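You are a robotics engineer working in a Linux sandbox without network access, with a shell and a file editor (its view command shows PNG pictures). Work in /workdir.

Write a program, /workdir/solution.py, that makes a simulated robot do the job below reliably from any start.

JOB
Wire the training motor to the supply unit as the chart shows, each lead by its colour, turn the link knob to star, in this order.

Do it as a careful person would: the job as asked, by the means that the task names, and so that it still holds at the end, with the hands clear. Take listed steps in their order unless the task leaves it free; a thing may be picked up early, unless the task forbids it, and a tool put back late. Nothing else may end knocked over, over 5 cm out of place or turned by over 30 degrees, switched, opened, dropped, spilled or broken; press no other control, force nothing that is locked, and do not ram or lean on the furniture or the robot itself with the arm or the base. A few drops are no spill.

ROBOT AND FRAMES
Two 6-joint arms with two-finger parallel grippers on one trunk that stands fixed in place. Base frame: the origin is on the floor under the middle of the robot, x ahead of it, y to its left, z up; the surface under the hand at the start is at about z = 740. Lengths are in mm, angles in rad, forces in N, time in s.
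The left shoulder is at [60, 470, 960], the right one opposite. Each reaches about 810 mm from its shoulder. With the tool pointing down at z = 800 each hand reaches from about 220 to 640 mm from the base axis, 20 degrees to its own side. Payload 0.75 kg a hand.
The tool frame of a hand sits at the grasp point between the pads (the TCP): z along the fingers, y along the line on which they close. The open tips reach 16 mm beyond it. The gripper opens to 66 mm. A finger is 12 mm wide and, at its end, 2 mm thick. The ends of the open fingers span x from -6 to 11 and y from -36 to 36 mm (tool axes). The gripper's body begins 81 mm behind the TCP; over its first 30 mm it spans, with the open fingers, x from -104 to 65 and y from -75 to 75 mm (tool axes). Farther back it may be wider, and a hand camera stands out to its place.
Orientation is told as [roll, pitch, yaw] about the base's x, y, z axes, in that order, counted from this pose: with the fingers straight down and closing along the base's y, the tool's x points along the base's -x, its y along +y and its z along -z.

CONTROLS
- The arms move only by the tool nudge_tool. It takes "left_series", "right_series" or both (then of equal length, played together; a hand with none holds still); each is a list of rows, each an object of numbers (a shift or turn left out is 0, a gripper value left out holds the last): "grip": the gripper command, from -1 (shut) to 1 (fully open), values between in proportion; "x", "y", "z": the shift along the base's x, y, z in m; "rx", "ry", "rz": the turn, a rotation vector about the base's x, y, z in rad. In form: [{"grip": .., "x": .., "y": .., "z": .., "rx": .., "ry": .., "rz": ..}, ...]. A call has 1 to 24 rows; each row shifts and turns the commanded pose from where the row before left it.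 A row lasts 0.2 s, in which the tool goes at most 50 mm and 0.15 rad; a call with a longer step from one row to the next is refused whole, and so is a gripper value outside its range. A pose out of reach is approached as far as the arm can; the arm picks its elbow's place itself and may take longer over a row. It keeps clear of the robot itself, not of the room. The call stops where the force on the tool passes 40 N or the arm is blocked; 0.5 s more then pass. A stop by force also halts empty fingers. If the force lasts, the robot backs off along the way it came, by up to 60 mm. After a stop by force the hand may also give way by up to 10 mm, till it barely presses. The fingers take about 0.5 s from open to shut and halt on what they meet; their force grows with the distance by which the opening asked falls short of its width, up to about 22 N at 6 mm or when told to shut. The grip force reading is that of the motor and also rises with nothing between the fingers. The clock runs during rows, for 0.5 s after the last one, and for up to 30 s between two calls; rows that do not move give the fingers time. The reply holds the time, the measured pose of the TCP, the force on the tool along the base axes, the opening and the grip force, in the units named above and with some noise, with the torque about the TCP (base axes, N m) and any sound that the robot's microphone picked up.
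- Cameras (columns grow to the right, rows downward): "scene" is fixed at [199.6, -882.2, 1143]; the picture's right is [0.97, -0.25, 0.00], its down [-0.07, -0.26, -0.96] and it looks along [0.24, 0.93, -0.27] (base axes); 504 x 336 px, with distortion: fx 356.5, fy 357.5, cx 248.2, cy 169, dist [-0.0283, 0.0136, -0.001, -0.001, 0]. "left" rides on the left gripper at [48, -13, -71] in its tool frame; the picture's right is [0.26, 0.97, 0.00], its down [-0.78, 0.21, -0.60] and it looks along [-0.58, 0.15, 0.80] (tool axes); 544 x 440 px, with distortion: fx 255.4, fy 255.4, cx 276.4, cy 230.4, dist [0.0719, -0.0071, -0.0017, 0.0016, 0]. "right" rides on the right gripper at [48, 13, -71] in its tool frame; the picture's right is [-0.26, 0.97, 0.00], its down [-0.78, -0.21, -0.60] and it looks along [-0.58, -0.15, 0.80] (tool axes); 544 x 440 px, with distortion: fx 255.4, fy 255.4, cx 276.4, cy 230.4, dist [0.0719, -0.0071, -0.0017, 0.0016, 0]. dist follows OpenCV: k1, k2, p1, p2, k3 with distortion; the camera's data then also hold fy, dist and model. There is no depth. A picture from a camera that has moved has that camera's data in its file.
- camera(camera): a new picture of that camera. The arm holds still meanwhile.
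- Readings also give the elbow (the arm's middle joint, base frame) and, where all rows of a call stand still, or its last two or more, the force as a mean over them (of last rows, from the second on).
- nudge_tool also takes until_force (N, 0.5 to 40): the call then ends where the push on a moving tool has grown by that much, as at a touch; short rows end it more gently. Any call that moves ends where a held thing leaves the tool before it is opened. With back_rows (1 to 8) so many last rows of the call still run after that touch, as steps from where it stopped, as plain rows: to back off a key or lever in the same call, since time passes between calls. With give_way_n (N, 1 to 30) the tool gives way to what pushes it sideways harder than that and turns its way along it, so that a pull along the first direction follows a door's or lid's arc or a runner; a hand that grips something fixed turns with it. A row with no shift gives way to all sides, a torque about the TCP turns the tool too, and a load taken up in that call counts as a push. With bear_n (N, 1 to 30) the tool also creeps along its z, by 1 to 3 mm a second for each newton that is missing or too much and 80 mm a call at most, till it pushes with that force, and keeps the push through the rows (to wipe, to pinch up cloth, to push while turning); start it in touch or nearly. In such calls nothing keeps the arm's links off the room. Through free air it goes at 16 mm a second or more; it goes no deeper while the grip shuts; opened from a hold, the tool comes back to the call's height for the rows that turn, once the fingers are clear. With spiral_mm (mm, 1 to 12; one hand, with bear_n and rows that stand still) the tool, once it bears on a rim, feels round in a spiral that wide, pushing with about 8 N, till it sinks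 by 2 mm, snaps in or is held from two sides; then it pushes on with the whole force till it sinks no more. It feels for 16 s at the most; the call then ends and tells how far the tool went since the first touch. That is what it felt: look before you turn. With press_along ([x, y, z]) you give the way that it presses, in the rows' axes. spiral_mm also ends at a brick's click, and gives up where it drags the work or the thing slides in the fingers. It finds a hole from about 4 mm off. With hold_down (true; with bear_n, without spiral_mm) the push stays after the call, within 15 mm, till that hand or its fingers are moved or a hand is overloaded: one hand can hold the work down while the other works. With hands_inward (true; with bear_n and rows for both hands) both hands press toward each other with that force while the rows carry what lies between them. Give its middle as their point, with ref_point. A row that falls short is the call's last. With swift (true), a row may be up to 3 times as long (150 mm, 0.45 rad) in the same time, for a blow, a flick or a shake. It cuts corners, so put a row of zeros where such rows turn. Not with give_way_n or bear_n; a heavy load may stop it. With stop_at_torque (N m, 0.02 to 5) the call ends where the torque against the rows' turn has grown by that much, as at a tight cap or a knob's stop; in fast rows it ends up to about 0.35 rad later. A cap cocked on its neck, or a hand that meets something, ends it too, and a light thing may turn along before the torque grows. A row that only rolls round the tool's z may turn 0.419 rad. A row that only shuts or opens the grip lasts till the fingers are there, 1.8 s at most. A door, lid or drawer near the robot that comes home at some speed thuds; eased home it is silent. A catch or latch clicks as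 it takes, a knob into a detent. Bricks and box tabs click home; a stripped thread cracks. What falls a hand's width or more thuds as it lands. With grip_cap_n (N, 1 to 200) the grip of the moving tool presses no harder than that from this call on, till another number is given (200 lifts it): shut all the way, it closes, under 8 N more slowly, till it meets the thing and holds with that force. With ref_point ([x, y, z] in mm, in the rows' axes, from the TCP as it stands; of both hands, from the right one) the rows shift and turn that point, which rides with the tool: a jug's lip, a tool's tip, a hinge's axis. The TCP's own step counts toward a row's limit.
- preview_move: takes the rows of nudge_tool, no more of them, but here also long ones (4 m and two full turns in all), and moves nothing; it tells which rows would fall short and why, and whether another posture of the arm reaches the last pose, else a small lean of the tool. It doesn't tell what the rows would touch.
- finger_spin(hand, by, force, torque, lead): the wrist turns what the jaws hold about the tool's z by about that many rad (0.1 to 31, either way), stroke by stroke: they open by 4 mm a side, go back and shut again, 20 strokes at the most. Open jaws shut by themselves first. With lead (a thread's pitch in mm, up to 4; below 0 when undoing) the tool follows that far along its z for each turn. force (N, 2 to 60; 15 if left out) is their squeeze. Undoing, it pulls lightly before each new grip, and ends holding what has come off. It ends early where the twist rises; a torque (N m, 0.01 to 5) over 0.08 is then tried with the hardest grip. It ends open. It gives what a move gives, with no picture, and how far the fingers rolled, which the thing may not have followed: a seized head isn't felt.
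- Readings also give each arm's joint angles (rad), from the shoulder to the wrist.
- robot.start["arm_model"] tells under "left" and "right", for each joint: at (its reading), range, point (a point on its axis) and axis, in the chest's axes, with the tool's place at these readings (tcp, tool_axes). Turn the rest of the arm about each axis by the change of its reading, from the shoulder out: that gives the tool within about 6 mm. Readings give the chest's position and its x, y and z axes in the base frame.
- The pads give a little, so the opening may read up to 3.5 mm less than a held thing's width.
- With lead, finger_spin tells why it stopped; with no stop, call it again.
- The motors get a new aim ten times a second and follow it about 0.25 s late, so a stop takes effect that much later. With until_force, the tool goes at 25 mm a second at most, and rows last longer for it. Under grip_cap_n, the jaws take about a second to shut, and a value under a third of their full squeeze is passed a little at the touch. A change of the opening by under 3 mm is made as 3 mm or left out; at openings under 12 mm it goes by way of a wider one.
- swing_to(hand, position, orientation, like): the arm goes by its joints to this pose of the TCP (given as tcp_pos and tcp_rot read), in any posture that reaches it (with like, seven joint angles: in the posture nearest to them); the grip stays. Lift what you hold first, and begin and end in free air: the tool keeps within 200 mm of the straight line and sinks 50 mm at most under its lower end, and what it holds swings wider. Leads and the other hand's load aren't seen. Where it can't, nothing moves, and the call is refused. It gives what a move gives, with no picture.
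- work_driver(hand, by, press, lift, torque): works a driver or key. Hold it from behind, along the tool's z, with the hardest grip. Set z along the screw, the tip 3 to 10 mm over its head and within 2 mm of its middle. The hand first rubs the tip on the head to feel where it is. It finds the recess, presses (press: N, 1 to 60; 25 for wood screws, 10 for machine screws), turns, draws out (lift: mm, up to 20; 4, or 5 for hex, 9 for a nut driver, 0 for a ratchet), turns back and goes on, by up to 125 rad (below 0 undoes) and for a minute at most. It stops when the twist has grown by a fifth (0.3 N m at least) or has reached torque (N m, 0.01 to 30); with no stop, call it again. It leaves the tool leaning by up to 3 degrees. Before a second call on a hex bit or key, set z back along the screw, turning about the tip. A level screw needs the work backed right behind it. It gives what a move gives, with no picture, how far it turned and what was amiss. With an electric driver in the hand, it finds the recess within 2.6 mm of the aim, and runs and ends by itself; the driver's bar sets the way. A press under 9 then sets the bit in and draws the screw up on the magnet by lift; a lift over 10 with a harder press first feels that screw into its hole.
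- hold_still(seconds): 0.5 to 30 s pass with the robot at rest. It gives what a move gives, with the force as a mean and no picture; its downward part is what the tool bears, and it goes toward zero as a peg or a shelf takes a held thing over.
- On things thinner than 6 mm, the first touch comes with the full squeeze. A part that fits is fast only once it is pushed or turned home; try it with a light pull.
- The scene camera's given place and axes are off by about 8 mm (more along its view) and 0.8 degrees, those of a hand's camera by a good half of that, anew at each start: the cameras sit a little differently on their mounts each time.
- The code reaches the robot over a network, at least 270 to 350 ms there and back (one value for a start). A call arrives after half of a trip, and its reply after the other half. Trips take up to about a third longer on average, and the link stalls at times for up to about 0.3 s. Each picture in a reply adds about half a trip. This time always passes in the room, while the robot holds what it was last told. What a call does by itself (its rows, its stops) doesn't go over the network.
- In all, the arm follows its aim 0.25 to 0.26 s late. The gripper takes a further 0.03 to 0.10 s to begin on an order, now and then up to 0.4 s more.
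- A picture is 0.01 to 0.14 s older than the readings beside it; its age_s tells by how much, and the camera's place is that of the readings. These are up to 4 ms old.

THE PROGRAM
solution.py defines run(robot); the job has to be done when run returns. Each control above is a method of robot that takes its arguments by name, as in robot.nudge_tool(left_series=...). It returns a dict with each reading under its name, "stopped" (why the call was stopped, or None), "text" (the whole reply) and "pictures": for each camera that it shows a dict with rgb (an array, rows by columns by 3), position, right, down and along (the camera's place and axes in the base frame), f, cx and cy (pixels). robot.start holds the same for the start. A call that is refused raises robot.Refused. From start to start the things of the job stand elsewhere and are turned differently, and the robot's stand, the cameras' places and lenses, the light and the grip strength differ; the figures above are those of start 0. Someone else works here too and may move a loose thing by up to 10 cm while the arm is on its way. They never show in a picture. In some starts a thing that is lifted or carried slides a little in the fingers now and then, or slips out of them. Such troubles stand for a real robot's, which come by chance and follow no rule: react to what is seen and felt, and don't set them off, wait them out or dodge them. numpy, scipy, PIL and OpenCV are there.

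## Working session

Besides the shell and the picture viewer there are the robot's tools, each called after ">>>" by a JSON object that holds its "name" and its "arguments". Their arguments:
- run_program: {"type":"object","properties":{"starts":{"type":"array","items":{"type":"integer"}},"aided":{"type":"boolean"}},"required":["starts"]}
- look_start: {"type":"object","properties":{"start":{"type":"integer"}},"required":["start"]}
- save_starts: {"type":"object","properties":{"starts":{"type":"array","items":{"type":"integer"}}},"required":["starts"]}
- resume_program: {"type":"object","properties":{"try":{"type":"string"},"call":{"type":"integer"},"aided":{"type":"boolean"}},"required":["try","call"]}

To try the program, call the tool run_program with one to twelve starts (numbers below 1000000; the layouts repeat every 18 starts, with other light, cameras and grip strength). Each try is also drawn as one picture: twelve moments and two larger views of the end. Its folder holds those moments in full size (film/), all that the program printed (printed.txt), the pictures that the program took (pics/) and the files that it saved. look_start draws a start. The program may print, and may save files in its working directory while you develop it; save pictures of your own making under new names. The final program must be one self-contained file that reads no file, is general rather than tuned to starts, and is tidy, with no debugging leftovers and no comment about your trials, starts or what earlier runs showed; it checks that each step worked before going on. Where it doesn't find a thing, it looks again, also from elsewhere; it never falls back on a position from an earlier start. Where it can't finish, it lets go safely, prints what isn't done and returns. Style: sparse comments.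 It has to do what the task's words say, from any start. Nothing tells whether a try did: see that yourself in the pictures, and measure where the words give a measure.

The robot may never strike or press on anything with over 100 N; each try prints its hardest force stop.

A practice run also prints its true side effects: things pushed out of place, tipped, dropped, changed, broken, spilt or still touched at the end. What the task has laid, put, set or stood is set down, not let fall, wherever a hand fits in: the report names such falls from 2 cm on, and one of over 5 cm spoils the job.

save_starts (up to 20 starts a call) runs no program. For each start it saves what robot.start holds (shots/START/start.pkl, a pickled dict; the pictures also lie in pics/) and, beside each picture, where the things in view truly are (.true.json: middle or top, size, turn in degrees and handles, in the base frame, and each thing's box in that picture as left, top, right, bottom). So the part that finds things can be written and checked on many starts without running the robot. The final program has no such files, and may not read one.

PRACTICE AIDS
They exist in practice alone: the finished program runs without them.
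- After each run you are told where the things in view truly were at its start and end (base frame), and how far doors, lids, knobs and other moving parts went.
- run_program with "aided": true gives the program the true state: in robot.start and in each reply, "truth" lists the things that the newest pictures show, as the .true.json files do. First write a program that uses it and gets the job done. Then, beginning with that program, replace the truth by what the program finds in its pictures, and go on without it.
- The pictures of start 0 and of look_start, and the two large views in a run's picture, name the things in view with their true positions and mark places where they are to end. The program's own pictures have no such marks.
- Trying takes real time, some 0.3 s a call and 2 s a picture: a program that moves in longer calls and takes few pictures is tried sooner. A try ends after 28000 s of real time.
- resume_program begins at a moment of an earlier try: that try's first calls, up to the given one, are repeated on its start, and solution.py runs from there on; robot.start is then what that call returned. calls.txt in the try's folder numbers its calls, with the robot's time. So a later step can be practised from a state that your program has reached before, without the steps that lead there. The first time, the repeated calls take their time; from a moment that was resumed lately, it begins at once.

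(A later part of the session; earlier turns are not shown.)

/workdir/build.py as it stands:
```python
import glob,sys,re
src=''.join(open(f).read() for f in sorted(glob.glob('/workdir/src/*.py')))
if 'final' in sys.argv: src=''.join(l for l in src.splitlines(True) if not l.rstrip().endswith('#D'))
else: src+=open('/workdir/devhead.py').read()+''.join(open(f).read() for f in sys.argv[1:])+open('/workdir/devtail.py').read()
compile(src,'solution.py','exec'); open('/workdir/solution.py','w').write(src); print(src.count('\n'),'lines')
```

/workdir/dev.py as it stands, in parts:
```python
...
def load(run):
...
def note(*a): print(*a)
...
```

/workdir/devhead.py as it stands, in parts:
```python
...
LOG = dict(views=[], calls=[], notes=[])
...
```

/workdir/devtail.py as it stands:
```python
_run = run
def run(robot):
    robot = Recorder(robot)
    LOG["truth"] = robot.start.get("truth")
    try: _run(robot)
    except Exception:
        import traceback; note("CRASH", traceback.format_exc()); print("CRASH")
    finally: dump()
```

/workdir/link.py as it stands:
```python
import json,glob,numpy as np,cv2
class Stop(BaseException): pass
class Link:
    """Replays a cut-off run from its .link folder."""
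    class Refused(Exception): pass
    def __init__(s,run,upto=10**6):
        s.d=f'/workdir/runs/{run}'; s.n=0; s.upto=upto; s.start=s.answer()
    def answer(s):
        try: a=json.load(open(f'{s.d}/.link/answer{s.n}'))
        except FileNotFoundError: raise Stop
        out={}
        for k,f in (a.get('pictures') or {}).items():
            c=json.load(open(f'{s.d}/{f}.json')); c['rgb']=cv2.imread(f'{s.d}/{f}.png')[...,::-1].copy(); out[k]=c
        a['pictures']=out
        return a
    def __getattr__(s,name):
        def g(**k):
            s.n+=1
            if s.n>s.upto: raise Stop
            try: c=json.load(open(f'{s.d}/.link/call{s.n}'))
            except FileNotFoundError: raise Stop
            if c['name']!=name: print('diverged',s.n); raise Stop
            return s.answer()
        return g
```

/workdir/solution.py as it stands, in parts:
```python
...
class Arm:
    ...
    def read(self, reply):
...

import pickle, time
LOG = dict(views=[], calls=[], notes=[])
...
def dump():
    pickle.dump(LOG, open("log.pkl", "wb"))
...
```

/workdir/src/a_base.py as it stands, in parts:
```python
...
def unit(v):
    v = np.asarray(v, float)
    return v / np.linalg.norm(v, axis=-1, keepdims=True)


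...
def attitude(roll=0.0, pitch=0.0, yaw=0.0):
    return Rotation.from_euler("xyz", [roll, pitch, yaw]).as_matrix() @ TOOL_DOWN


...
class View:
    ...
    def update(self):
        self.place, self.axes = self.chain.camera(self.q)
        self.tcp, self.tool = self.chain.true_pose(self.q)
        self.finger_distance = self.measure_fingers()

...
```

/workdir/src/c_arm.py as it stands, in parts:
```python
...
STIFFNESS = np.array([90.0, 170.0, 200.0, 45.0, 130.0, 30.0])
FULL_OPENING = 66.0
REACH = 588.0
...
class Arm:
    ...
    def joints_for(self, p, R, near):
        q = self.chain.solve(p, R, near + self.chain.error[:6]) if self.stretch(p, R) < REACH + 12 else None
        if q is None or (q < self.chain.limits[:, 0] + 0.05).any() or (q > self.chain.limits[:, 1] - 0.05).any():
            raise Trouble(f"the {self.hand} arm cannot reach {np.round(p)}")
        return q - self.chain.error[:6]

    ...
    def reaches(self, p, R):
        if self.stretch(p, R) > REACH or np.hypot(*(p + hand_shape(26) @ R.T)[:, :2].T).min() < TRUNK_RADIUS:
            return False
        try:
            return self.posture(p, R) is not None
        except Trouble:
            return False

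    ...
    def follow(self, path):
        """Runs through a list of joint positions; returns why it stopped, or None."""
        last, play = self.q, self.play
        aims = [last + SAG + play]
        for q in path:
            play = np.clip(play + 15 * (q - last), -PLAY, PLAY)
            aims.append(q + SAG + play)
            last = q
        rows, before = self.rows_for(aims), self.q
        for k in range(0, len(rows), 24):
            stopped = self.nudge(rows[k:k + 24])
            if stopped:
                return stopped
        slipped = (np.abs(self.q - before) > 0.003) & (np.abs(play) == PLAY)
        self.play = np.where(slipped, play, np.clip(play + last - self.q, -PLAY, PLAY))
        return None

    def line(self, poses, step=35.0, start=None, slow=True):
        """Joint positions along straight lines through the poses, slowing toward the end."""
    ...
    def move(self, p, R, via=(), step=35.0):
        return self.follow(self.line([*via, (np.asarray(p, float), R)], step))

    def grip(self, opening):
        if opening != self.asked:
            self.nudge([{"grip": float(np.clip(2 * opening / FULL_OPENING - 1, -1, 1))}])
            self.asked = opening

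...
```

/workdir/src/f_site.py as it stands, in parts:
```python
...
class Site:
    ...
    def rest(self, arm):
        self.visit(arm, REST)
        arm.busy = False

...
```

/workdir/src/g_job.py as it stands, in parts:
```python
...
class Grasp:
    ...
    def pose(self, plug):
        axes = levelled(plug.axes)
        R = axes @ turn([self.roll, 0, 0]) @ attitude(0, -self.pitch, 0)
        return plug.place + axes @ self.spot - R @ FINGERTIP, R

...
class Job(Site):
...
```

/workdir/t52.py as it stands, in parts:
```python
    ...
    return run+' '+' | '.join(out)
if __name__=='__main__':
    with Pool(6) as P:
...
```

```bash
cd /workdir && awk -F'[][]' '$2>=86 && $2<=168' runs/023_start16/log.txt | cut -c1-200; echo; awk -F'[][]' '$2>=108 && $2<=114 || $2>=160 && $2<=190' runs/023_start4/log.txt | cut -c1-200
```

```text
[86]   push 15 -0.7 0 [2.11 0.73] [12.96 -1.33  0.03] [-19.4   2.3   0. ]  T[468  50 787] t92
[87]   push 18 -0.7 0 [3.17 1.13] [15.83 -1.61  0.79] [-14.3  -3.6  -4.1] snap T[471  50 788] t91
[90] SEATED supply green T[472  50 788] t90
[90] TASK blue supply left 15.0 [452.86 339.31 747.6 ]
[93] view 31 above blue
[93] grasp left 0.95 (True, array([-4. ,  0. , -2.8]), array([15.,  0.]), 26)
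[96] view 32 near blue
[96] near [453.1  340.25 747.33] 6.34 [-0.37  2.08] 0.97 1.0 T[442 351 746] e[12.3 -2.8  1.3]
[99]   down [ 0.14  1.21 -0.94] [ 4.4 -3.1  5.5]
[100] shut 11.8 [-2.16 -0.   13.4 ] 15.06 T[442 352 747] e[10.5 -3.6  0.3]
[103] view 33 held blue
[103] hold 11.8 1.0 [1.21 0.25 1.04] 0.09 T[435  85 784] e[ 9.3 -4.6  1.1]
[103] ring [ 0.    0.14 -0.02] roll -0.0 504.93
[104]   in 12 [-0.12 -0.73  1.62] T[445  88 796] t90
[105]   in 6 [-0.26  0.23 -0.62] T[450  90 791] t90
[106]   in 2 [-1.18 -0.32 -0.94] T[452  90 788] t90
[107]   in -1.5 [ 1.32 -0.57  1.33] T[457  90 788] t90
[108]   in 7 [ 1.29  0.76 -1.88] T[450  90 790] t90
[109]   in 3 [-2.03  0.04 -1.78] T[451  90 788] t90
[110]   in -1.5 [-0.11 -1.26  4.7 ] T[456  89 792] t90
[111]   push 5 0 0 [0. 0.] [ 1.3  -2.    3.56] [-13.2   8.7   1.5]  T[456  89 792] t90
[112]   push 9 0 0 [0. 0.] [ 1.08 -2.35  3.39] [-17.7   8.    1.7]  T[456  89 792] t90
[113]   push 12 0 0 [0. 0.] [ 1.07 -2.65  3.36] [-18.6   6.1   1. ]  T[456  89 792] t90
[114] MISSED
[115] view 34 missed blue
[116] felt 4.28 T[457  87 800] t98 None
[120] view 35 held blue
[120] hold 11.8 1.0 [-3.24  0.38  7.69] 9.16 T[442  89 792] e[ 8.1 -3.8  2.2]
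[122] view 36 held blue
[122] hold 11.8 1.0 [-0.21 -0.18  0.42] 1.65 T[436  82 787] e[ 8.3 -4.5  1.8]
[122] ring [-0.   -0.09  0.12] roll -0.0 528.82
[123]   in 12 [ 0.06 -0.97  0.42] T[446  88 796] t92
[124]   in 6 [ 1.66 -1.54  1.88] T[453  88 793] t92
[125]   in 2 [-1.79  0.55 -1.91] T[452  90 787] t91
[126]   in -1.5 [-0.27  2.   -1.39] T[456  92 786] t91
[127]   in 7 [ 2.11  0.18 -0.94] T[452  89 792] t92
[128]   in 3 [-0.31 -3.09  1.95] T[453  87 792] t92
[129]   in -1.5 [-0.48  2.62  0.15] T[456  93 787] t92
[130]   push 5 0 0 [0. 0.] [ 2.08  0.   -1.26] [-7.   0.5  2.7]  T[457  91 786] t92
[131]   push 9 0 0 [0. 0.] [ 5.08 -0.86 -0.18] [-15.    5.8  -1.7]  T[460  90 787] t92
[132]   push 12 0 0 [ 2.08 -2.69] [10.07 -1.09 -0.01] [-15.3   1.5   2. ]  T[465  90 787] t92
[133]   push 15 -0.7 0 [ 3.55 -4.46] [10.97 -1.25 -0.39] [-23.8   5.7   7.3]  T[466  90 787] t92
[134]   push 18 -0.7 0 [ 4.67 -4.4 ] [11.3  -1.58 -0.4 ] [-26.9   3.7   7.8]  T[466  90 787] t93
[135]   push 21 -0.7 0 [ 5.   -4.36] [11.61 -1.61 -0.44] [-28.5   1.9   7.9]  T[466  90 787] t93
[136]   push 22 -2.5 0 [ 5.   -4.23] [12.24 -1.66 -0.48] [-16.4 -10.3  10.6]  T[466  90 787] t94
[137] STOP stopped in row 3 (left hand): the arm was blocked; the commanded pose is now the measured one
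[137]   push 22 1.5 0 [ 5.   -4.07] [12.05 -0.25 -0.68] [ 4.5 -3.9  5.6]  T[466  90 787] t93
[139] NOSNAP supply blue T[466  90 788] t89
[142] view 37 seat blue
[142] inspect supply blue 0 1.0 [-5.03 -0.38 -0.35] T[466  90 788] t89
[142] RESEAT supply blue 5.03 left
[149]   push 5 0 0 [0. 0.] [ 9.99 -1.04 -0.57] [-11.1   5.1   0.9]  T[466  90 788] t89
[150]   push 9 0 0 [0. 0.] [10.76 -1.26 -0.71] [-14.7   4.4   0.1]  T[467  90 788] t89
[151]   push 12 0 0 [0.53 0.35] [11.69 -1.23 -0.63] [-12.6  -1.   -1.3]  T[467  90 788] t89
[152]   push 15 -0.7 0 [0.68 0.32] [14.82 -1.47 -0.2 ] [-14.8   2.3  -2.5] snap T[471  90 788] t90
[155] SEATED supply blue T[472  90 788] t90
[155] TASK black supply left 15.0 [419.55 189.75 746.4 ]
[158] view 38 above black
[158] grasp left 0.38 (True, array([-4. ,  0. , -2.8]), array([15.,  0.]), 26)
[161] view 39 near black
[161] near [405.81 186.91 745.48] 4.55 [0.62 4.28] 0.97 1.0 T[399 196 746] e[ 9.4 -1.5 -0.4]
[165]   down [-1.43  0.85  0.76] [ 0.4 -1.8  8.2]
[166] shut 12.0 [-3.35  0.   15.67] 14.96 T[399 196 747] e[ 9.6 -1.6 -1.4]

[108]   push 12 0 0 [-0.44 -0.91] [11.54  0.01  0.11] [-15.3   7.    1.6]  T[467 -10 788] t90
[109]   push 15 -0.7 0 [-0.69 -1.19] [15.82  0.02  0.23] [-9.4 -2.4 -2.1] snap T[471 -10 788] t91
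[112] SEATED supply blue T[472 -10 788] t90
[112] TASK grey supply left 15.0 [234.6   77.72 746.48]
[112] TROUBLE the left arm cannot reach [225. 130. 846.]
[112] TASK black supply left 15.0 [446.71 174.28 745.75]
[160]   push 15 -0.7 0 [-1.91 -1.68] [10.86 -0.5   0.57] [-15.1   2.9   1.8]  T[467 110 787] t92
[161]   push 18 -0.7 0 [-2.15 -2.46] [11.34 -0.63  0.55] [-25.2   9.7   3.3]  T[467 110 787] t92
[162]   push 21 -0.7 0 [-1.95 -2.79] [12.03 -0.8   0.43] [-26.2  10.4   1.6]  T[468 110 787] t92
[163]   push 22 -2.5 0 [-1.44 -2.68] [16.23 -0.78  1.26] [-17.1  -5.1   6.9] snap T[472 110 787] t92
[166] SEATED supply brown T[472 110 788] t91
[166] TASK grey supply left 15.0 [234.6   77.72 746.48]
[166] TROUBLE the left arm cannot reach [225. 145. 846.]
[169] view 40 survey
[171] view 41 survey
[173] view 42 survey
[175] view 43 survey
[177] view 44 survey
[180] view 45 survey
[182] view 46 survey
[184] view 47 survey
[186] view 48 survey
[188] view 49 survey
[188] loose brown[ 412 -347]1.66 black[ 428 -339]1.58 grey[ 263 -426]1.62 grey[235  77]1.39 blue[ 385 -319]1.64 green[ 334 -426]1.66
[188] TASK green motor right 15.0 [ 334.72 -426.43  747.26]
[190] view 50 above green
[190] grasp right 0.39 (True, array([-4. ,  0. , -2.8]), array([15.,  0.]), 26)
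```

```bash
cd /workdir && cat > t54.py <<'EOF'
import sys,pickle,glob,numpy as np
from multiprocessing import Pool
from link import Link, Stop
def one(run):
    src=open(f'runs/{run}/solution.py').read(); src=src[:src.index('import pickle, time')]
    src=''.join(l for l in src.splitlines(True) if not l.rstrip().endswith('#D'))
    G={}; exec(compile(src,'s','exec'),G); out=[]; A=G['Arm']; f=A.follow; R=Link(run)
    def follow(s,path):
        q0,p0=s.q.copy(),s.play.copy(); last,play=q0,p0
        for q in path: play=np.clip(play+15*(q-last),-G['PLAY'],G['PLAY']); last=q
        r=f(s,path); out.append(dict(hand=s.hand,n=R.n,q0=q0,play0=p0,path=np.array(path),play=play,q=s.q.copy(),held=s.held is not None,stopped=r,caller=[sys._getframe(k).f_code.co_name for k in (1,2)],force=s.force)); return r
    A.follow=follow
    try: G['run'](R)
    except Stop: pass
    pickle.dump(out,open(f'runs/{run}/moves.pkl','wb')); return run,len(out)
if __name__=='__main__':
    with Pool(2) as P:
        for r in P.imap(one,[d.split('/')[1] for d in sorted(glob.glob('runs/023_start*'))]): print(r,flush=True)
EOF
OMP_NUM_THREADS=1 OPENBLAS_NUM_THREADS=1 python t54.py; awk -F'[][]' '$2>=96 && $2<=136' runs/023_start14/log.txt | cut -c1-200
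```

```text
('023_start1', 132)
('023_start12', 148)
('023_start14', 90)
('023_start15', 153)
('023_start16', 62)
('023_start17', 149)
('023_start2', 157)
('023_start3', 141)
('023_start4', 106)
('023_start5', 163)
('023_start6', 125)
('023_start9', 102)
diverged 196
diverged 115
diverged 219
diverged 210
[97]   down [ 0.13  0.69 -0.39] [ 1.3 -2.1  1.9]
[98] shut 12.1 [-2.   -0.   12.71] 14.85 T[405 127 747] e[ 5.5 -2.5 -0.1]
[101] view 33 held blue
[101] hold 12.1 1.0 [ 0.41 -0.54  0.22] 0.58 T[485 -17 790] e[ 5.3 -4.3  0.7]
[101] ring [ 0.02  0.99 -0.25] roll -27.0 543.05
[102]   in 12 [ 0.34  1.57 -4.41] T[495  -7 791] t90
[103]   in 6 [ 0.6  -0.11  2.51] T[500  -9 795] t90
[104]   in 2 [-0.23 -0.26  0.85] T[502 -10 791] t90
[105]   in -1.5 [-0.36  0.02 -0.47] T[505 -10 788] t90
[106]   push 5 0 0 [0. 0.] [ 3.28  0.05 -0.82] [-14.7   7.1   0.7]  T[508  -9 788] t90
[107]   push 9 0 0 [0. 0.] [ 5.69 -0.71 -0.57] [-6.8 -2.2 -0.5]  T[510 -10 788] t90
[108]   push 12 0 0 [ 1.8  -0.62] [10.06 -0.37  0.18] [-16.6   4.5  -1.2]  T[514  -9 788] t89
[109]   push 15 -0.7 0 [ 1.69 -2.81] [12.95 -0.68  0.07] [-19.9   2.6   4.5]  T[517  -9 788] t90
[110]   push 18 -0.7 0 [ 2.29 -3.63] [14.21 -1.13 -0.18] [-28.2   7.5   6.4]  T[518  -9 788] t90
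[111] STOP stopped in row 5 (left hand): the arm was blocked; the commanded pose is now the measured one
[111]   push 21 -0.7 0 [ 3.65 -3.42] [17.59  0.07  0.28] [-7.8  7.1  1.7] snap T[522 -10 788] t90
[113] NOSNAP supply blue T[522 -10 788] t90
[116] view 34 seat blue
[116] inspect supply blue 0 1.0 [ 0.81  0.06 -0.15] T[522 -10 788] t90
[116] RESEAT supply blue 0.0 right
[124]   push 5 0 0 [0. 0.] [15.83  0.26 -1.17] [-13.5  -7.3   1.4]  T[522 -10 788] t91
[125]   push 9 0 0 [0. 0.] [15.97  0.36 -1.11] [-13.4  -4.4   1.7]  T[522 -10 788] t91
[126]   push 12 0 0 [-0.25 -0.13] [16.02  0.11 -0.97] [-21.8  -9.9   1.8]  T[522 -10 788] t91
[127]   push 15 -0.7 0 [ 0.23 -0.54] [16.72  0.57 -1.12] [-6.7  7.2  5. ]  T[522 -10 787] t92
[128]   push 18 -0.7 0 [-0.7  -0.39] [17.13  0.44 -1.07] [-16.8   0.7   2.7]  T[522 -10 787] t92
[129]   push 21 -0.7 0 [-0.85 -0.44] [17.89 -0.03 -0.91] [-18.8  -1.8   2.4]  T[522 -10 788] t91
[130]   push 22 -2.5 0 [ 0.2  -0.86] [23.81 -0.04 -0.09] [-9.2  9.3  1.9]  T[522 -10 788] t91
[131]   push 22 1.5 0 [ 0.52 -3.12] [23.74  0.36 -1.66] [-28.  -10.5   2.3]  T[522 -10 788] t89
[132]   push 22 -1.5 0 [-0.32 -0.31] [29.48 -0.11 -1.65] [-7.3 11.6  3.6]  T[522 -10 788] t91
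[133] STOP stopped in row 5 (right hand): the force on the tool passed its limit at 40 N (the readings are from after the stop); the commanded pose is now the measured one
[133]   push 23 -1 1.5 [0.21 1.05] [28.8   0.83 -1.8 ] [8.7 8.6 2.7]  T[521 -10 788] t90
[135] NOSNAP supply blue T[521 -10 788] t90
```

```bash
cd /workdir && cat > t55.py <<'EOF'
import pickle,glob,numpy as np
np.set_printoptions(precision=2,suppress=True,linewidth=220)
PLAY = np.radians([0.25, 0.72, 0.45, 0.15, 0.12, 0.15])
for d in sorted(glob.glob('runs/023_start*')):
    M=pickle.load(open(d+'/moves.pkl','rb'))
    for h in ('left','right'):
        for kind in ('short','long'):
            m=[x for x in M if x['hand']==h and not x['stopped'] and (len(x['path'])<=4)==(kind=='short')]
            if len(m)<8: continue
            e=np.degrees([x['q']-x['path'][-1] for x in m]); s=np.array([x['play']/PLAY for x in m]); mv=np.array([abs(x['q']-x['q0'])>0.003 for x in m])
            use=(abs(s)==1)
            o=[];b=[];r=[]
            for j in range(6):
                u=use[:,j]
                if u.sum()<4: o.append(np.nan);b.append(np.nan);r.append(np.nan);continue
                A=np.c_[s[u,j],np.ones(u.sum())]; c=np.linalg.lstsq(A,e[u,j],rcond=None)[0]; o.append(c[0]);b.append(c[1]);r.append(np.std(e[u,j]-A@c))
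            print(d[9:].ljust(8),h.ljust(5),kind.ljust(5),len(m),'over',np.array(o),'bias',np.array(b),'sd',np.array(r))
EOF
python t55.py
```

```text
start1   left  short 56 over [-0.09 -0.17 -0.01  0.05 -0.01  0.03] bias [-0.07  0.13 -0.09  0.    0.05  0.  ] sd [0.11 0.21 0.31 0.22 0.3  0.24]
start1   left  long  47 over [ 0.07  0.29  0.13 -0.09  0.33  0.01] bias [ 0.06 -0.02 -0.27 -0.1   0.3  -0.  ] sd [0.28 0.46 0.81 0.48 0.65 0.52]
start1   right long  24 over [-0.03  0.31  0.04  0.07 -0.02  0.  ] bias [ 0.02 -0.02 -0.03 -0.    0.05 -0.03] sd [0.24 0.33 0.34 0.35 0.31 0.41]
start12  left  short 48 over [-0.05 -0.03  0.09  0.08  0.13 -0.02] bias [-0.06  0.02 -0.02  0.02  0.04  0.02] sd [0.08 0.14 0.23 0.17 0.25 0.24]
start12  left  long  37 over [ 0.09  0.37 -0.02 -0.12  0.27 -0.05] bias [ 0.03  0.02 -0.08 -0.17  0.09  0.04] sd [0.2  0.36 0.54 0.46 0.48 0.45]
start12  right short 31 over [-0.04 -0.22 -0.09 -0.06 -0.05 -0.08] bias [-0.04  0.13  0.03  0.01 -0.02 -0.05] sd [0.09 0.19 0.43 0.25 0.31 0.32]
start12  right long  32 over [ 0.05  0.17 -0.2   0.13  0.25  0.01] bias [ 0.02  0.05 -0.18 -0.09  0.36  0.03] sd [0.25 0.32 0.71 0.5  0.8  0.42]
start14  left  short 18 over [ 0.01 -0.26 -0.14 -0.04  0.03 -0.04] bias [ 0.    0.16 -0.13  0.02  0.05  0.02] sd [0.09 0.22 0.55 0.37 0.27 0.39]
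start14  left  long  24 over [ 0.03  0.29 -0.45  0.2   0.13  0.12] bias [-0.01  0.04 -0.17  0.04  0.4  -0.16] sd [0.3  0.55 0.72 0.59 0.72 0.45]
start14  right short 22 over [-0.06  0.04 -0.03  0.1   0.05 -0.04] bias [-0.06 -0.02 -0.11  0.04 -0.04 -0.02] sd [0.09 0.21 0.33 0.32 0.25 0.44]
start14  right long  26 over [-0.01  0.42 -0.08  0.06  0.03 -0.05] bias [ 0.11 -0.01 -0.12 -0.12  0.21  0.08] sd [0.25 0.6  0.52 0.53 0.53 0.59]
start15  left  short 45 over [-0.01 -0.15  0.05  0.15  0.13 -0.02] bias [-0.03  0.16 -0.13  0.01  0.1  -0.  ] sd [0.13 0.22 0.38 0.19 0.35 0.21]
start15  left  long  43 over [ 0.11  0.2  -0.1  -0.02  0.28  0.07] bias [ 0.02  0.01 -0.09 -0.05  0.2  -0.05] sd [0.34 0.45 0.73 0.42 0.62 0.47]
start15  right short 27 over [-0.1  -0.02  0.16  0.04  0.   -0.02] bias [-0.05  0.02  0.08 -0.01  0.01 -0.05] sd [0.09 0.18 0.26 0.18 0.28 0.21]
start15  right long  38 over [ 0.11  0.26 -0.13  0.01  0.06 -0.01] bias [-0.01  0.01 -0.08 -0.04  0.15 -0.03] sd [0.37 0.39 0.57 0.4  0.48 0.52]
start16  left  short 24 over [-0.12 -0.15  0.04  0.09  0.25 -0.01] bias [-0.04  0.06 -0.06 -0.02  0.03  0.03] sd [0.11 0.27 0.4  0.13 0.27 0.19]
start16  left  long  22 over [-0.05  0.29 -0.14 -0.11  0.16  0.04] bias [ 0.06  0.07 -0.05 -0.14  0.22  0.02] sd [0.24 0.43 0.72 0.49 0.53 0.49]
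start16  right long  16 over [0.14 0.43 0.11 0.19 0.09 0.29] bias [ 0.   -0.03 -0.16  0.08  0.2  -0.21] sd [0.3  0.45 0.5  0.63 0.46 0.55]
start17  left  short 45 over [-0.09 -0.19 -0.1   0.07  0.02  0.05] bias [-0.05  0.15 -0.04 -0.03  0.02  0.08] sd [0.13 0.24 0.39 0.21 0.29 0.21]
start17  left  long  37 over [ 0.01  0.3  -0.18 -0.18  0.14  0.  ] bias [ 0.04 -0.02 -0.19 -0.05  0.37 -0.08] sd [0.33 0.4  0.75 0.66 0.7  0.64]
start17  right short 34 over [-0.07  0.06  0.11  0.04  0.03  0.01] bias [ 0.01 -0.04 -0.04  0.01  0.05 -0.  ] sd [0.17 0.13 0.2  0.24 0.24 0.3 ]
start17  right long  33 over [ 0.03  0.36 -0.12  0.13  0.09  0.06] bias [ 0.04  0.03  0.   -0.13  0.07 -0.  ] sd [0.26 0.47 0.52 0.48 0.46 0.46]
start2   left  short 41 over [-0.02 -0.11 -0.01  0.02  0.06 -0.07] bias [-0.05  0.1  -0.07  0.02  0.03 -0.  ] sd [0.11 0.16 0.26 0.2  0.26 0.25]
start2   left  long  38 over [ 0.03  0.26 -0.12 -0.02  0.25  0.03] bias [ 0.09 -0.01 -0.08 -0.06  0.27  0.02] sd [0.25 0.49 0.74 0.56 0.67 0.56]
start2   right short 41 over [-0.    0.01  0.06  0.09 -0.01  0.04] bias [-0.    0.01 -0.05  0.    0.03 -0.04] sd [0.1  0.22 0.29 0.27 0.25 0.26]
start2   right long  37 over [ 0.13  0.22 -0.17 -0.04  0.1   0.03] bias [ 0.    0.    0.   -0.12  0.13  0.05] sd [0.28 0.48 0.6  0.37 0.5  0.43]
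start3   left  short 46 over [-0.09 -0.15 -0.03 -0.02  0.05  0.02] bias [-0.06  0.15 -0.08  0.04  0.06 -0.02] sd [0.1  0.17 0.29 0.13 0.28 0.22]
start3   left  long  37 over [-0.03  0.32 -0.28 -0.15  0.22  0.04] bias [ 0.06  0.01 -0.06 -0.09  0.27 -0.04] sd [0.27 0.38 0.47 0.44 0.57 0.38]
start3   right short 27 over [-0.12 -0.06  0.05  0.08  0.1  -0.01] bias [-0.07  0.09 -0.08 -0.03  0.04  0.07] sd [0.1  0.19 0.27 0.14 0.27 0.25]
start3   right long  31 over [-0.05  0.26 -0.11 -0.04 -0.01 -0.07] bias [ 0.06 -0.05  0.04 -0.04  0.09 -0.01] sd [0.2  0.34 0.57 0.42 0.44 0.39]
start4   left  short 37 over [-0.12 -0.12  0.09  0.13  0.09 -0.02] bias [-0.1   0.11 -0.1   0.05  0.03 -0.09] sd [0.09 0.2  0.32 0.21 0.35 0.2 ]
start4   left  long  34 over [-0.05  0.3  -0.16 -0.03  0.22  0.03] bias [ 0.06  0.03 -0.08 -0.08  0.27 -0.  ] sd [0.28 0.39 0.64 0.46 0.68 0.44]
start4   right short 9 over [-0.13  0.01  0.17  0.06  0.06  0.02] bias [-0.15 -0.03  0.01  0.   -0.09 -0.03] sd [0.1  0.12 0.23 0.26 0.26 0.43]
start4   right long  26 over [ 0.19  0.19 -0.3   0.16 -0.08  0.24] bias [ 0.02  0.01  0.05 -0.07  0.11 -0.08] sd [0.37 0.34 0.45 0.48 0.52 0.57]
start5   left  short 47 over [ 0.02 -0.08 -0.03  0.1  -0.02 -0.  ] bias [-0.02 -0.06 -0.06  0.05  0.1  -0.04] sd [0.14 0.39 0.3  0.29 0.49 0.3 ]
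start5   left  long  36 over [ 0.16  0.29 -0.13 -0.05  0.11 -0.01] bias [ 0.02  0.03 -0.09 -0.11  0.14  0.06] sd [0.26 0.41 0.56 0.37 0.44 0.46]
start5   right short 43 over [-0.03 -0.17  0.01 -0.03 -0.02 -0.17] bias [-0.03  0.01 -0.06  0.13  0.1  -0.12] sd [0.12 0.43 0.36 0.27 0.43 0.44]
start5   right long  37 over [-0.    0.23 -0.23 -0.05  0.19 -0.25] bias [ 0.08  0.01 -0.12 -0.16  0.29  0.24] sd [0.3  0.52 0.64 0.41 0.67 0.53]
start6   left  short 45 over [-0.12 -0.08 -0.04  0.01  0.06  0.  ] bias [-0.12  0.08 -0.03  0.03  0.02 -0.05] sd [0.09 0.18 0.29 0.2  0.26 0.23]
start6   left  long  37 over [-0.02  0.39 -0.24 -0.23  0.11 -0.11] bias [ 0.13  0.02 -0.11 -0.2   0.31  0.18] sd [0.31 0.37 0.53 0.56 0.68 0.61]
start6   right short 14 over [-0.07 -0.12  0.07  0.1   0.23 -0.  ] bias [-0.04  0.1  -0.11  0.05  0.14 -0.09] sd [0.1  0.19 0.4  0.18 0.28 0.21]
start6   right long  29 over [-0.06  0.24  0.06 -0.03  0.1  -0.28] bias [ 0.01 -0.04 -0.07 -0.04  0.08  0.13] sd [0.18 0.3  0.49 0.34 0.44 0.4 ]
start9   left  short 18 over [ 0.07 -0.14  0.01  0.02  0.09 -0.12] bias [ 0.02  0.17 -0.18 -0.03  0.11  0.01] sd [0.09 0.25 0.46 0.4  0.4  0.41]
start9   left  long  28 over [ 0.09  0.38 -0.08  0.09  0.26  0.11] bias [-0.02 -0.01 -0.15  0.06  0.26 -0.14] sd [0.38 0.64 0.88 0.6  0.75 0.61]
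start9   right short 26 over [ 0.06 -0.    0.09  0.08  0.16  0.01] bias [ 0.02 -0.01 -0.06 -0.01  0.06 -0.  ] sd [0.1  0.27 0.45 0.25 0.37 0.21]
start9   right long  30 over [ 0.15  0.28 -0.1  -0.05  0.01 -0.26] bias [ 0.04  0.03 -0.03 -0.13  0.1   0.16] sd [0.33 0.36 0.52 0.36 0.44 0.42]
```

```bash
cd /workdir && cat > exp_t.py <<'EOF'

def run(robot):
    job = Job(robot); rng = np.random.default_rng(int(robot.start["left_tcp_pos"][0] * 10)); LOG["res"] = []
    for arm in job.arms: job.rest(arm)
    def smooth(arm, p, R, n, still=0, shape=None):
        q0 = arm.q; q1 = arm.joints_for(p, R, q0); s = np.arange(1, n + 1) / n
        s = shape(s) if shape else s * s * (3 - 2 * s)
        arm.follow([q0 + k * (q1 - q0) for k in s] + [q1] * still)
    V = dict(A=lambda a, p, R: a.move(p, R), B=lambda a, p, R: smooth(a, p, R, 6), C=lambda a, p, R: smooth(a, p, R, 12),
             D=lambda a, p, R: smooth(a, p, R, 3, 4, lambda s: np.array([.55, .85, 1])), E=lambda a, p, R: smooth(a, p, R, 8, 0, lambda s: s))
    arm = job.arms[int(rng.integers(2))]; arm.grip(12)
    for rep in range(7):
        hole = np.array([rng.uniform(430, 500), arm.side * rng.uniform(60, 260), 880]); R = attitude(0, -0.26, 0); sight = unit([0.35, 0.1 * arm.side, -0.93]) 
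        sight = R @ unit(np.array([-36., 0, 20]) - arm.chain.mount[0])
        if not arm.reaches(hole, R): continue
        for k in rng.permutation(list(V)):
            arm.move(hole + [-20, -7 * arm.side, 0] + rng.normal(0, 2, 3), R, via=[(hole + [-40, 20 * rng.normal(), 40], R)])
            for gap in (12, 6, 2, -1.5):
                V[k](arm, hole - gap * sight, R); e = arm.pose[0] - (hole - gap * sight)
                LOG["res"].append((k, gap, e, e - sight * e[0] / sight[0])); note(k, gap, e)
EOF
python build.py exp_t.py
```

```text
1871 lines
```

>>> {"name": "run_program", "arguments": {"starts": [0,3,7,9], "aided": true}}

```text
start 0: the program ran to its end; ended at 409 s after 178 calls; force stops 0; side effects: none; picture: runs/024_start0/film.png
truly, at the start (base frame, mm): brown lead middle [382.0, -70.0, 743.0]; brown plug middle [404.0, 182.0, 746.0], turned -11.0 degrees; brown plug middle [390.0, -327.0, 746.0], turned 40.0 degrees; black lead middle [463.0, 18.0, 743.0]; black plug middle [465.0, 279.0, 746.0], turned 46.0 degrees; black plug middle [461.0, -245.0, 746.0], turned 55.0 degrees; grey lead middle [294.0, -33.0, 743.0]; grey plug middle [294.0, 230.0, 746.0], turned 50.0 degrees; grey plug middle [294.0, -294.0, 746.0], turned 46.0 degrees; blue lead middle [422.0, 34.0, 743.0]; blue plug middle [414.0, 296.0, 746.0], turned 80.0 degrees; blue plug middle [433.0, -227.0, 746.0], turned 91.0 degrees; green lead middle [404.0, -78.0, 744.0]; green plug middle [441.0, 179.0, 746.0], turned 155.0 degrees; green plug middle [354.0, -334.0, 746.0], turned -29.0 degrees; link knob middle [582.0, -120.0, 830.0], turned to -45.0 degrees (shut -45.0, open 45.0)
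truly, at the end (base frame, mm): brown lead middle [382.0, -70.0, 743.0]; brown plug middle [404.0, 182.0, 746.0], turned -11.0 degrees; brown plug middle [390.0, -327.0, 746.0], turned 40.0 degrees; black lead middle [463.0, 18.0, 743.0]; black plug middle [465.0, 279.0, 746.0], turned 46.0 degrees; black plug middle [461.0, -245.0, 746.0], turned 55.0 degrees; grey lead middle [294.0, -33.0, 743.0]; grey plug middle [294.0, 230.0, 746.0], turned 50.0 degrees; grey plug middle [294.0, -294.0, 746.0], turned 46.0 degrees; blue lead middle [422.0, 34.0, 743.0]; blue plug middle [414.0, 296.0, 746.0], turned 80.0 degrees; blue plug middle [433.0, -227.0, 746.0], turned 91.0 degrees; green lead middle [404.0, -78.0, 744.0]; green plug middle [441.0, 179.0, 746.0], turned 155.0 degrees; green plug middle [354.0, -334.0, 746.0], turned -29.0 degrees; link knob middle [582.0, -120.0, 830.0], turned to -45.0 degrees (shut -45.0, open 45.0)
truly, parts that move: link knob turns from -45 (shut) to 45 (open) degrees: -45 at the start, -45 to -45 on the way, -45 at the end

start 3: the program ran to its end; ended at 400 s after 178 calls; force stops 0; side effects: none; picture: runs/024_start3/film.png
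truly, at the start (base frame, mm): brown lead middle [390.0, -14.0, 743.0]; brown plug middle [391.0, 249.0, 746.0], turned 123.0 degrees; brown plug middle [389.0, -275.0, 746.0], turned -171.0 degrees; black lead middle [471.0, -75.0, 743.0]; black plug middle [467.0, 187.0, 747.0], turned -92.0 degrees; black plug middle [476.0, -337.0, 746.0], turned 72.0 degrees; grey lead middle [375.0, -110.0, 743.0]; grey plug middle [360.0, 152.0, 746.0], turned 63.0 degrees; grey plug middle [392.0, -371.0, 746.0], turned 57.0 degrees; blue lead middle [459.0, 22.0, 743.0]; blue plug middle [488.0, 283.0, 746.0], turned 102.0 degrees; blue plug middle [430.0, -238.0, 746.0], turned 12.0 degrees; green lead middle [334.0, -37.0, 743.0]; green plug middle [342.0, 225.0, 746.0], turned 131.0 degrees; green plug middle [328.0, -299.0, 746.0], turned 110.0 degrees; link knob middle [582.0, -170.0, 830.0], turned to -45.0 degrees (shut -45.0, open 45.0)
truly, at the end (base frame, mm): brown lead middle [390.0, -14.0, 743.0]; brown plug middle [391.0, 249.0, 746.0], turned 123.0 degrees; brown plug middle [389.0, -275.0, 746.0], turned -171.0 degrees; black lead middle [471.0, -75.0, 743.0]; black plug middle [467.0, 187.0, 747.0], turned -92.0 degrees; black plug middle [476.0, -337.0, 746.0], turned 72.0 degrees; grey lead middle [375.0, -110.0, 743.0]; grey plug middle [360.0, 152.0, 746.0], turned 63.0 degrees; grey plug middle [392.0, -371.0, 746.0], turned 57.0 degrees; blue lead middle [459.0, 22.0, 743.0]; blue plug middle [488.0, 283.0, 746.0], turned 102.0 degrees; blue plug middle [430.0, -238.0, 746.0], turned 12.0 degrees; green lead middle [334.0, -37.0, 743.0]; green plug middle [342.0, 225.0, 746.0], turned 131.0 degrees; green plug middle [328.0, -299.0, 746.0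], turned 110.0 degrees; link knob middle [582.0, -170.0, 830.0], turned to -45.0 degrees (shut -45.0, open 45.0)
truly, parts that move: link knob turns from -45 (shut) to 45 (open) degrees: -45 at the start, -45 to -45 on the way, -45 at the end

start 7: the program ran to its end; ended at 406 s after 178 calls; force stops 0; side effects: none; picture: runs/024_start7/film.png
truly, at the start (base frame, mm): brown lead middle [497.0, -114.0, 743.0]; brown plug middle [501.0, 148.0, 746.0], turned 126.0 degrees; brown plug middle [493.0, -376.0, 746.0], turned 129.0 degrees; black lead middle [455.0, -31.0, 743.0]; black plug middle [468.0, 229.0, 746.0], turned 12.0 degrees; black plug middle [408.0, -287.0, 746.0], turned 6.0 degrees; grey lead middle [304.0, -36.0, 743.0]; grey plug middle [296.0, 227.0, 746.0], turned 62.0 degrees; grey plug middle [300.0, -298.0, 746.0], turned 61.0 degrees; blue lead middle [415.0, 63.0, 743.0]; blue plug middle [452.0, 321.0, 746.0], turned 47.0 degrees; blue plug middle [374.0, -195.0, 746.0], turned 8.0 degrees; green lead middle [337.0, 68.0, 743.0]; green plug middle [316.0, 328.0, 746.0], turned 124.0 degrees; green plug middle [359.0, -194.0, 746.0], turned 30.0 degrees; link knob middle [582.0, -120.0, 830.0], turned to -45.0 degrees (shut -45.0, open 45.0)
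truly, at the end (base frame, mm): brown lead middle [497.0, -114.0, 743.0]; brown plug middle [501.0, 148.0, 746.0], turned 126.0 degrees; brown plug middle [493.0, -376.0, 746.0], turned 129.0 degrees; black lead middle [455.0, -31.0, 743.0]; black plug middle [468.0, 229.0, 746.0], turned 12.0 degrees; black plug middle [408.0, -287.0, 746.0], turned 6.0 degrees; grey lead middle [304.0, -36.0, 743.0]; grey plug middle [296.0, 227.0, 746.0], turned 62.0 degrees; grey plug middle [300.0, -298.0, 746.0], turned 61.0 degrees; blue lead middle [415.0, 63.0, 743.0]; blue plug middle [452.0, 321.0, 746.0], turned 47.0 degrees; blue plug middle [374.0, -195.0, 746.0], turned 8.0 degrees; green lead middle [337.0, 68.0, 743.0]; green plug middle [316.0, 328.0, 746.0], turned 124.0 degrees; green plug middle [359.0, -194.0, 746.0], turned 30.0 degrees; relay middle [360.0, -535.0, 758.0], turned -78.0 degrees
truly, parts that move: link knob turns from -45 (shut) to 45 (open) degrees: -45 at the start, -45 to -45 on the way, -45 at the end

start 9: the program ran to its end; ended at 410 s after 178 calls; force stops 0; side effects: none; picture: runs/024_start9/film.png
truly, at the start (base frame, mm): brown lead middle [412.0, -193.0, 743.0]; brown plug middle [441.0, 68.0, 746.0], turned 123.0 degrees; brown plug middle [383.0, -453.0, 746.0], turned 123.0 degrees; black lead middle [466.0, -106.0, 743.0]; black plug middle [456.0, 156.0, 746.0], turned 49.0 degrees; black plug middle [475.0, -368.0, 746.0], turned 58.0 degrees; grey lead middle [314.0, -53.0, 743.0]; grey plug middle [315.0, 209.0, 746.0], turned 33.0 degrees; grey plug middle [312.0, -314.0, 746.0], turned 30.0 degrees; blue lead middle [391.0, -87.0, 743.0]; blue plug middle [408.0, 175.0, 746.0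], turned 83.0 degrees; blue plug middle [375.0, -348.0, 746.0], turned 58.0 degrees; green lead middle [338.0, -141.0, 743.0]; green plug middle [361.0, 120.0, 746.0], turned 119.0 degrees; green plug middle [311.0, -401.0, 746.0], turned 106.0 degrees; link knob middle [582.0, -220.0, 830.0], turned to -45.0 degrees (shut -45.0, open 45.0)
truly, at the end (base frame, mm): brown lead middle [412.0, -193.0, 743.0]; brown plug middle [441.0, 68.0, 746.0], turned 123.0 degrees; brown plug middle [383.0, -453.0, 746.0], turned 123.0 degrees; black lead middle [466.0, -106.0, 743.0]; black plug middle [456.0, 156.0, 746.0], turned 49.0 degrees; black plug middle [475.0, -368.0, 746.0], turned 58.0 degrees; grey lead middle [314.0, -53.0, 743.0]; grey plug middle [315.0, 209.0, 746.0], turned 33.0 degrees; grey plug middle [312.0, -314.0, 746.0], turned 30.0 degrees; blue lead middle [391.0, -87.0, 743.0]; blue plug middle [408.0, 175.0, 746.0], turned 83.0 degrees; blue plug middle [375.0, -348.0, 746.0], turned 58.0 degrees; green lead middle [338.0, -141.0, 743.0]; green plug middle [361.0, 120.0, 746.0], turned 119.0 degrees; green plug middle [311.0, -401.0, 746.0], turned 106.0 degrees; link knob middle [582.0, -220.0, 830.0], turned to -45.0 degrees (shut -45.0, open 45.0)
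truly, parts that move: link knob turns from -45 (shut) to 45 (open) degrees: -45 at the start, -45 to -45 on the way, -45 at the end
```

```bash
cd /workdir && cat > t56.py <<'EOF'
import pickle,glob,sys,numpy as np
np.set_printoptions(precision=2,suppress=True,linewidth=220)
R=[r for f in glob.glob(f'runs/{sys.argv[1]}_*/log.pkl') for r in pickle.load(open(f,'rb'))['res']]
for k in sorted({r[0] for r in R}):
    for g in sorted({r[1] for r in R if r[0]==k},reverse=True):
        e=np.array([r[2] for r in R if r[0]==k and r[1]==g]); n=np.linalg.norm(e[:,1:],axis=1)
        print(k,g,len(e),'mean',e.mean(0),'sd',e.std(0),'yz pct50/90/max',np.percentile(n,[50,90,100]))
EOF
python t56.py 024
```

```text
A 12 28 mean [-0.52  0.24 -0.92] sd [1.02 1.   1.11] yz pct50/90/max [1.61 2.44 3.9 ]
A 6 28 mean [0.36 0.05 0.46] sd [0.71 0.69 0.72] yz pct50/90/max [0.84 1.71 2.56]
A 2 28 mean [ 0.09 -0.24  0.38] sd [1.03 0.89 0.63] yz pct50/90/max [0.78 1.62 3.65]
A -1.5 28 mean [-0.33  0.08 -0.51] sd [0.83 0.76 0.9 ] yz pct50/90/max [1.08 1.85 3.15]
B 12 28 mean [-0.41  0.01 -0.43] sd [0.92 1.15 1.24] yz pct50/90/max [1.45 2.41 4.24]
B 6 28 mean [ 0.31 -0.03  0.26] sd [0.74 0.56 0.94] yz pct50/90/max [0.89 1.62 2.26]
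B 2 28 mean [-0.2   0.07 -0.21] sd [0.89 0.69 0.71] yz pct50/90/max [0.68 1.41 2.91]
B -1.5 28 mean [ 0.08  0.16 -0.11] sd [0.95 0.74 0.67] yz pct50/90/max [0.92 1.5  1.89]
C 12 28 mean [-0.71  0.13 -0.51] sd [1.42 1.31 1.87] yz pct50/90/max [1.43 3.58 5.83]
C 6 28 mean [ 0.56 -0.09  0.2 ] sd [0.92 0.81 1.34] yz pct50/90/max [1.08 2.33 4.55]
C 2 28 mean [ 0.03 -0.14  0.12] sd [1.05 0.81 0.94] yz pct50/90/max [1.18 1.81 2.09]
C -1.5 28 mean [ 0.39 -0.11 -0.08] sd [1.11 0.87 0.98] yz pct50/90/max [0.85 2.13 2.57]
D 12 28 mean [-0.17 -0.08 -0.59] sd [0.88 0.98 0.66] yz pct50/90/max [1.16 1.83 2.68]
D 6 28 mean [ 0.38 -0.01  0.34] sd [0.78 0.65 0.77] yz pct50/90/max [0.91 1.57 2.74]
D 2 28 mean [-0.07  0.03  0.17] sd [1.06 0.64 0.59] yz pct50/90/max [0.71 1.5  1.82]
D -1.5 28 mean [-0.09 -0.06  0.1 ] sd [0.9  0.72 0.73] yz pct50/90/max [0.68 1.71 2.12]
E 12 28 mean [-0.53 -0.2  -0.74] sd [0.85 1.16 1.34] yz pct50/90/max [1.78 2.91 3.67]
E 6 28 mean [0.26 0.24 0.12] sd [0.85 0.83 1.36] yz pct50/90/max [1.1  2.4  4.42]
E 2 28 mean [ 0.23 -0.2   0.45] sd [0.78 0.84 1.22] yz pct50/90/max [1.15 2.05 4.61]
E -1.5 28 mean [0.01 0.14 0.1 ] sd [1.17 0.84 1.16] yz pct50/90/max [1.1  2.13 3.77]
```

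```bash
cd /workdir && python - <<'EOF'
import pickle,glob,sys,numpy as np
np.set_printoptions(precision=2,suppress=True,linewidth=220)
R=[r for f in glob.glob(f'runs/024_*/log.pkl') for r in pickle.load(open(f,'rb'))['res']]
for k in 'ABCDE':
    E=np.array([r[2] for r in R if r[0]==k]).reshape(-1,4,3)
    print(k,[np.array([np.corrcoef(E[:,i,a],E[:,i+1,a])[0,1] for a in range(3)]) for i in range(3)])
    C=np.cumsum(E,1); print('   cumsum sd',C.std(0)[:,1:].T, ' since 2nd', np.cumsum(E[:,1:],1).std(0)[:,1:].T)
EOF
```

```text
A [array([-0.29, -0.42, -0.03]), array([-0.42, -0.03,  0.26]), array([-0.68, -0.64, -0.74])]
   cumsum sd [[1.   0.95 1.05 0.98]
 [1.11 1.31 1.51 1.45]]  since 2nd [[0.69 1.11 0.77]
 [0.72 1.08 0.69]]
B [array([-0.53, -0.12, -0.56]), array([-0.54, -0.17,  0.01]), array([-0.1 , -0.6 , -0.17])]
   cumsum sd [[1.15 1.22 1.11 1.15]
 [1.24 1.06 0.88 0.96]]  since 2nd [[0.56 0.81 0.67]
 [0.94 1.19 1.14]]
C [array([-0.48, -0.26, -0.73]), array([-0.42,  0.15,  0.33]), array([-0.55, -0.37, -0.56])]
   cumsum sd [[1.31 1.35 1.52 1.51]
 [1.87 1.28 1.4  1.38]]  since 2nd [[0.81 1.23 1.23]
 [1.34 1.88 1.71]]
D [array([-0.16, -0.1 , -0.35]), array([-0.55, -0.27, -0.42]), array([-0.33, -0.53,  0.34])]
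   cumsum sd [[0.98 1.12 1.36 1.4 ]
 [0.66 0.82 0.54 0.69]]  since 2nd [[0.65 0.78 0.8 ]
 [0.77 0.75 0.9 ]]
E [array([-0.64, -0.71, -0.43]), array([-0.44, -0.4 , -0.29]), array([-0.34, -0.04,  0.06])]
   cumsum sd [[1.16 0.81 1.08 1.39]
 [1.34 1.45 0.95 0.83]]  since 2nd [[0.83 0.92 1.15]
 [1.36 1.54 1.43]]
```

```bash
cd /workdir && python - <<'EOF'
s=open('src/c_arm.py').read()
s=s.replace("self.play = np.where(slipped, play, np.clip(play + last - self.q, -PLAY, PLAY))","self.play = np.where(slipped, play + KEEP * (last - self.q), np.clip(play + last - self.q, -PLAY, PLAY))")
s=s.replace("FULL_OPENING = 66.0","KEEP = 0.5\nFULL_OPENING = 66.0")
open('src/c_arm.py','w').write(s)
s=open('exp_t.py').read()
a=s.index('    V = dict('); b=s.index('    arm = job.arms[int')
s=s[:a]+'''    def var(keep, still):
        def f(a, p, R):
            global KEEP; KEEP = keep
            path = a.line([(p, R)]); a.follow(path + [path[-1]] * still)
        return f
    V = dict(k0s2=var(0, 2), k5s0=var(.5, 0), k5s2=var(.5, 2), k8s2=var(.8, 2), k5s5=var(.5, 5))
'''+s[b:]
s=s.replace("arm.move(hole + [-20","globals().update(KEEP=int(k[1]) / 10); arm.move(hole + [-20").replace("range(7)","range(10)")
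open('exp_t.py','w').write(s)
EOF
python build.py exp_t.py
```

```text
1876 lines
```

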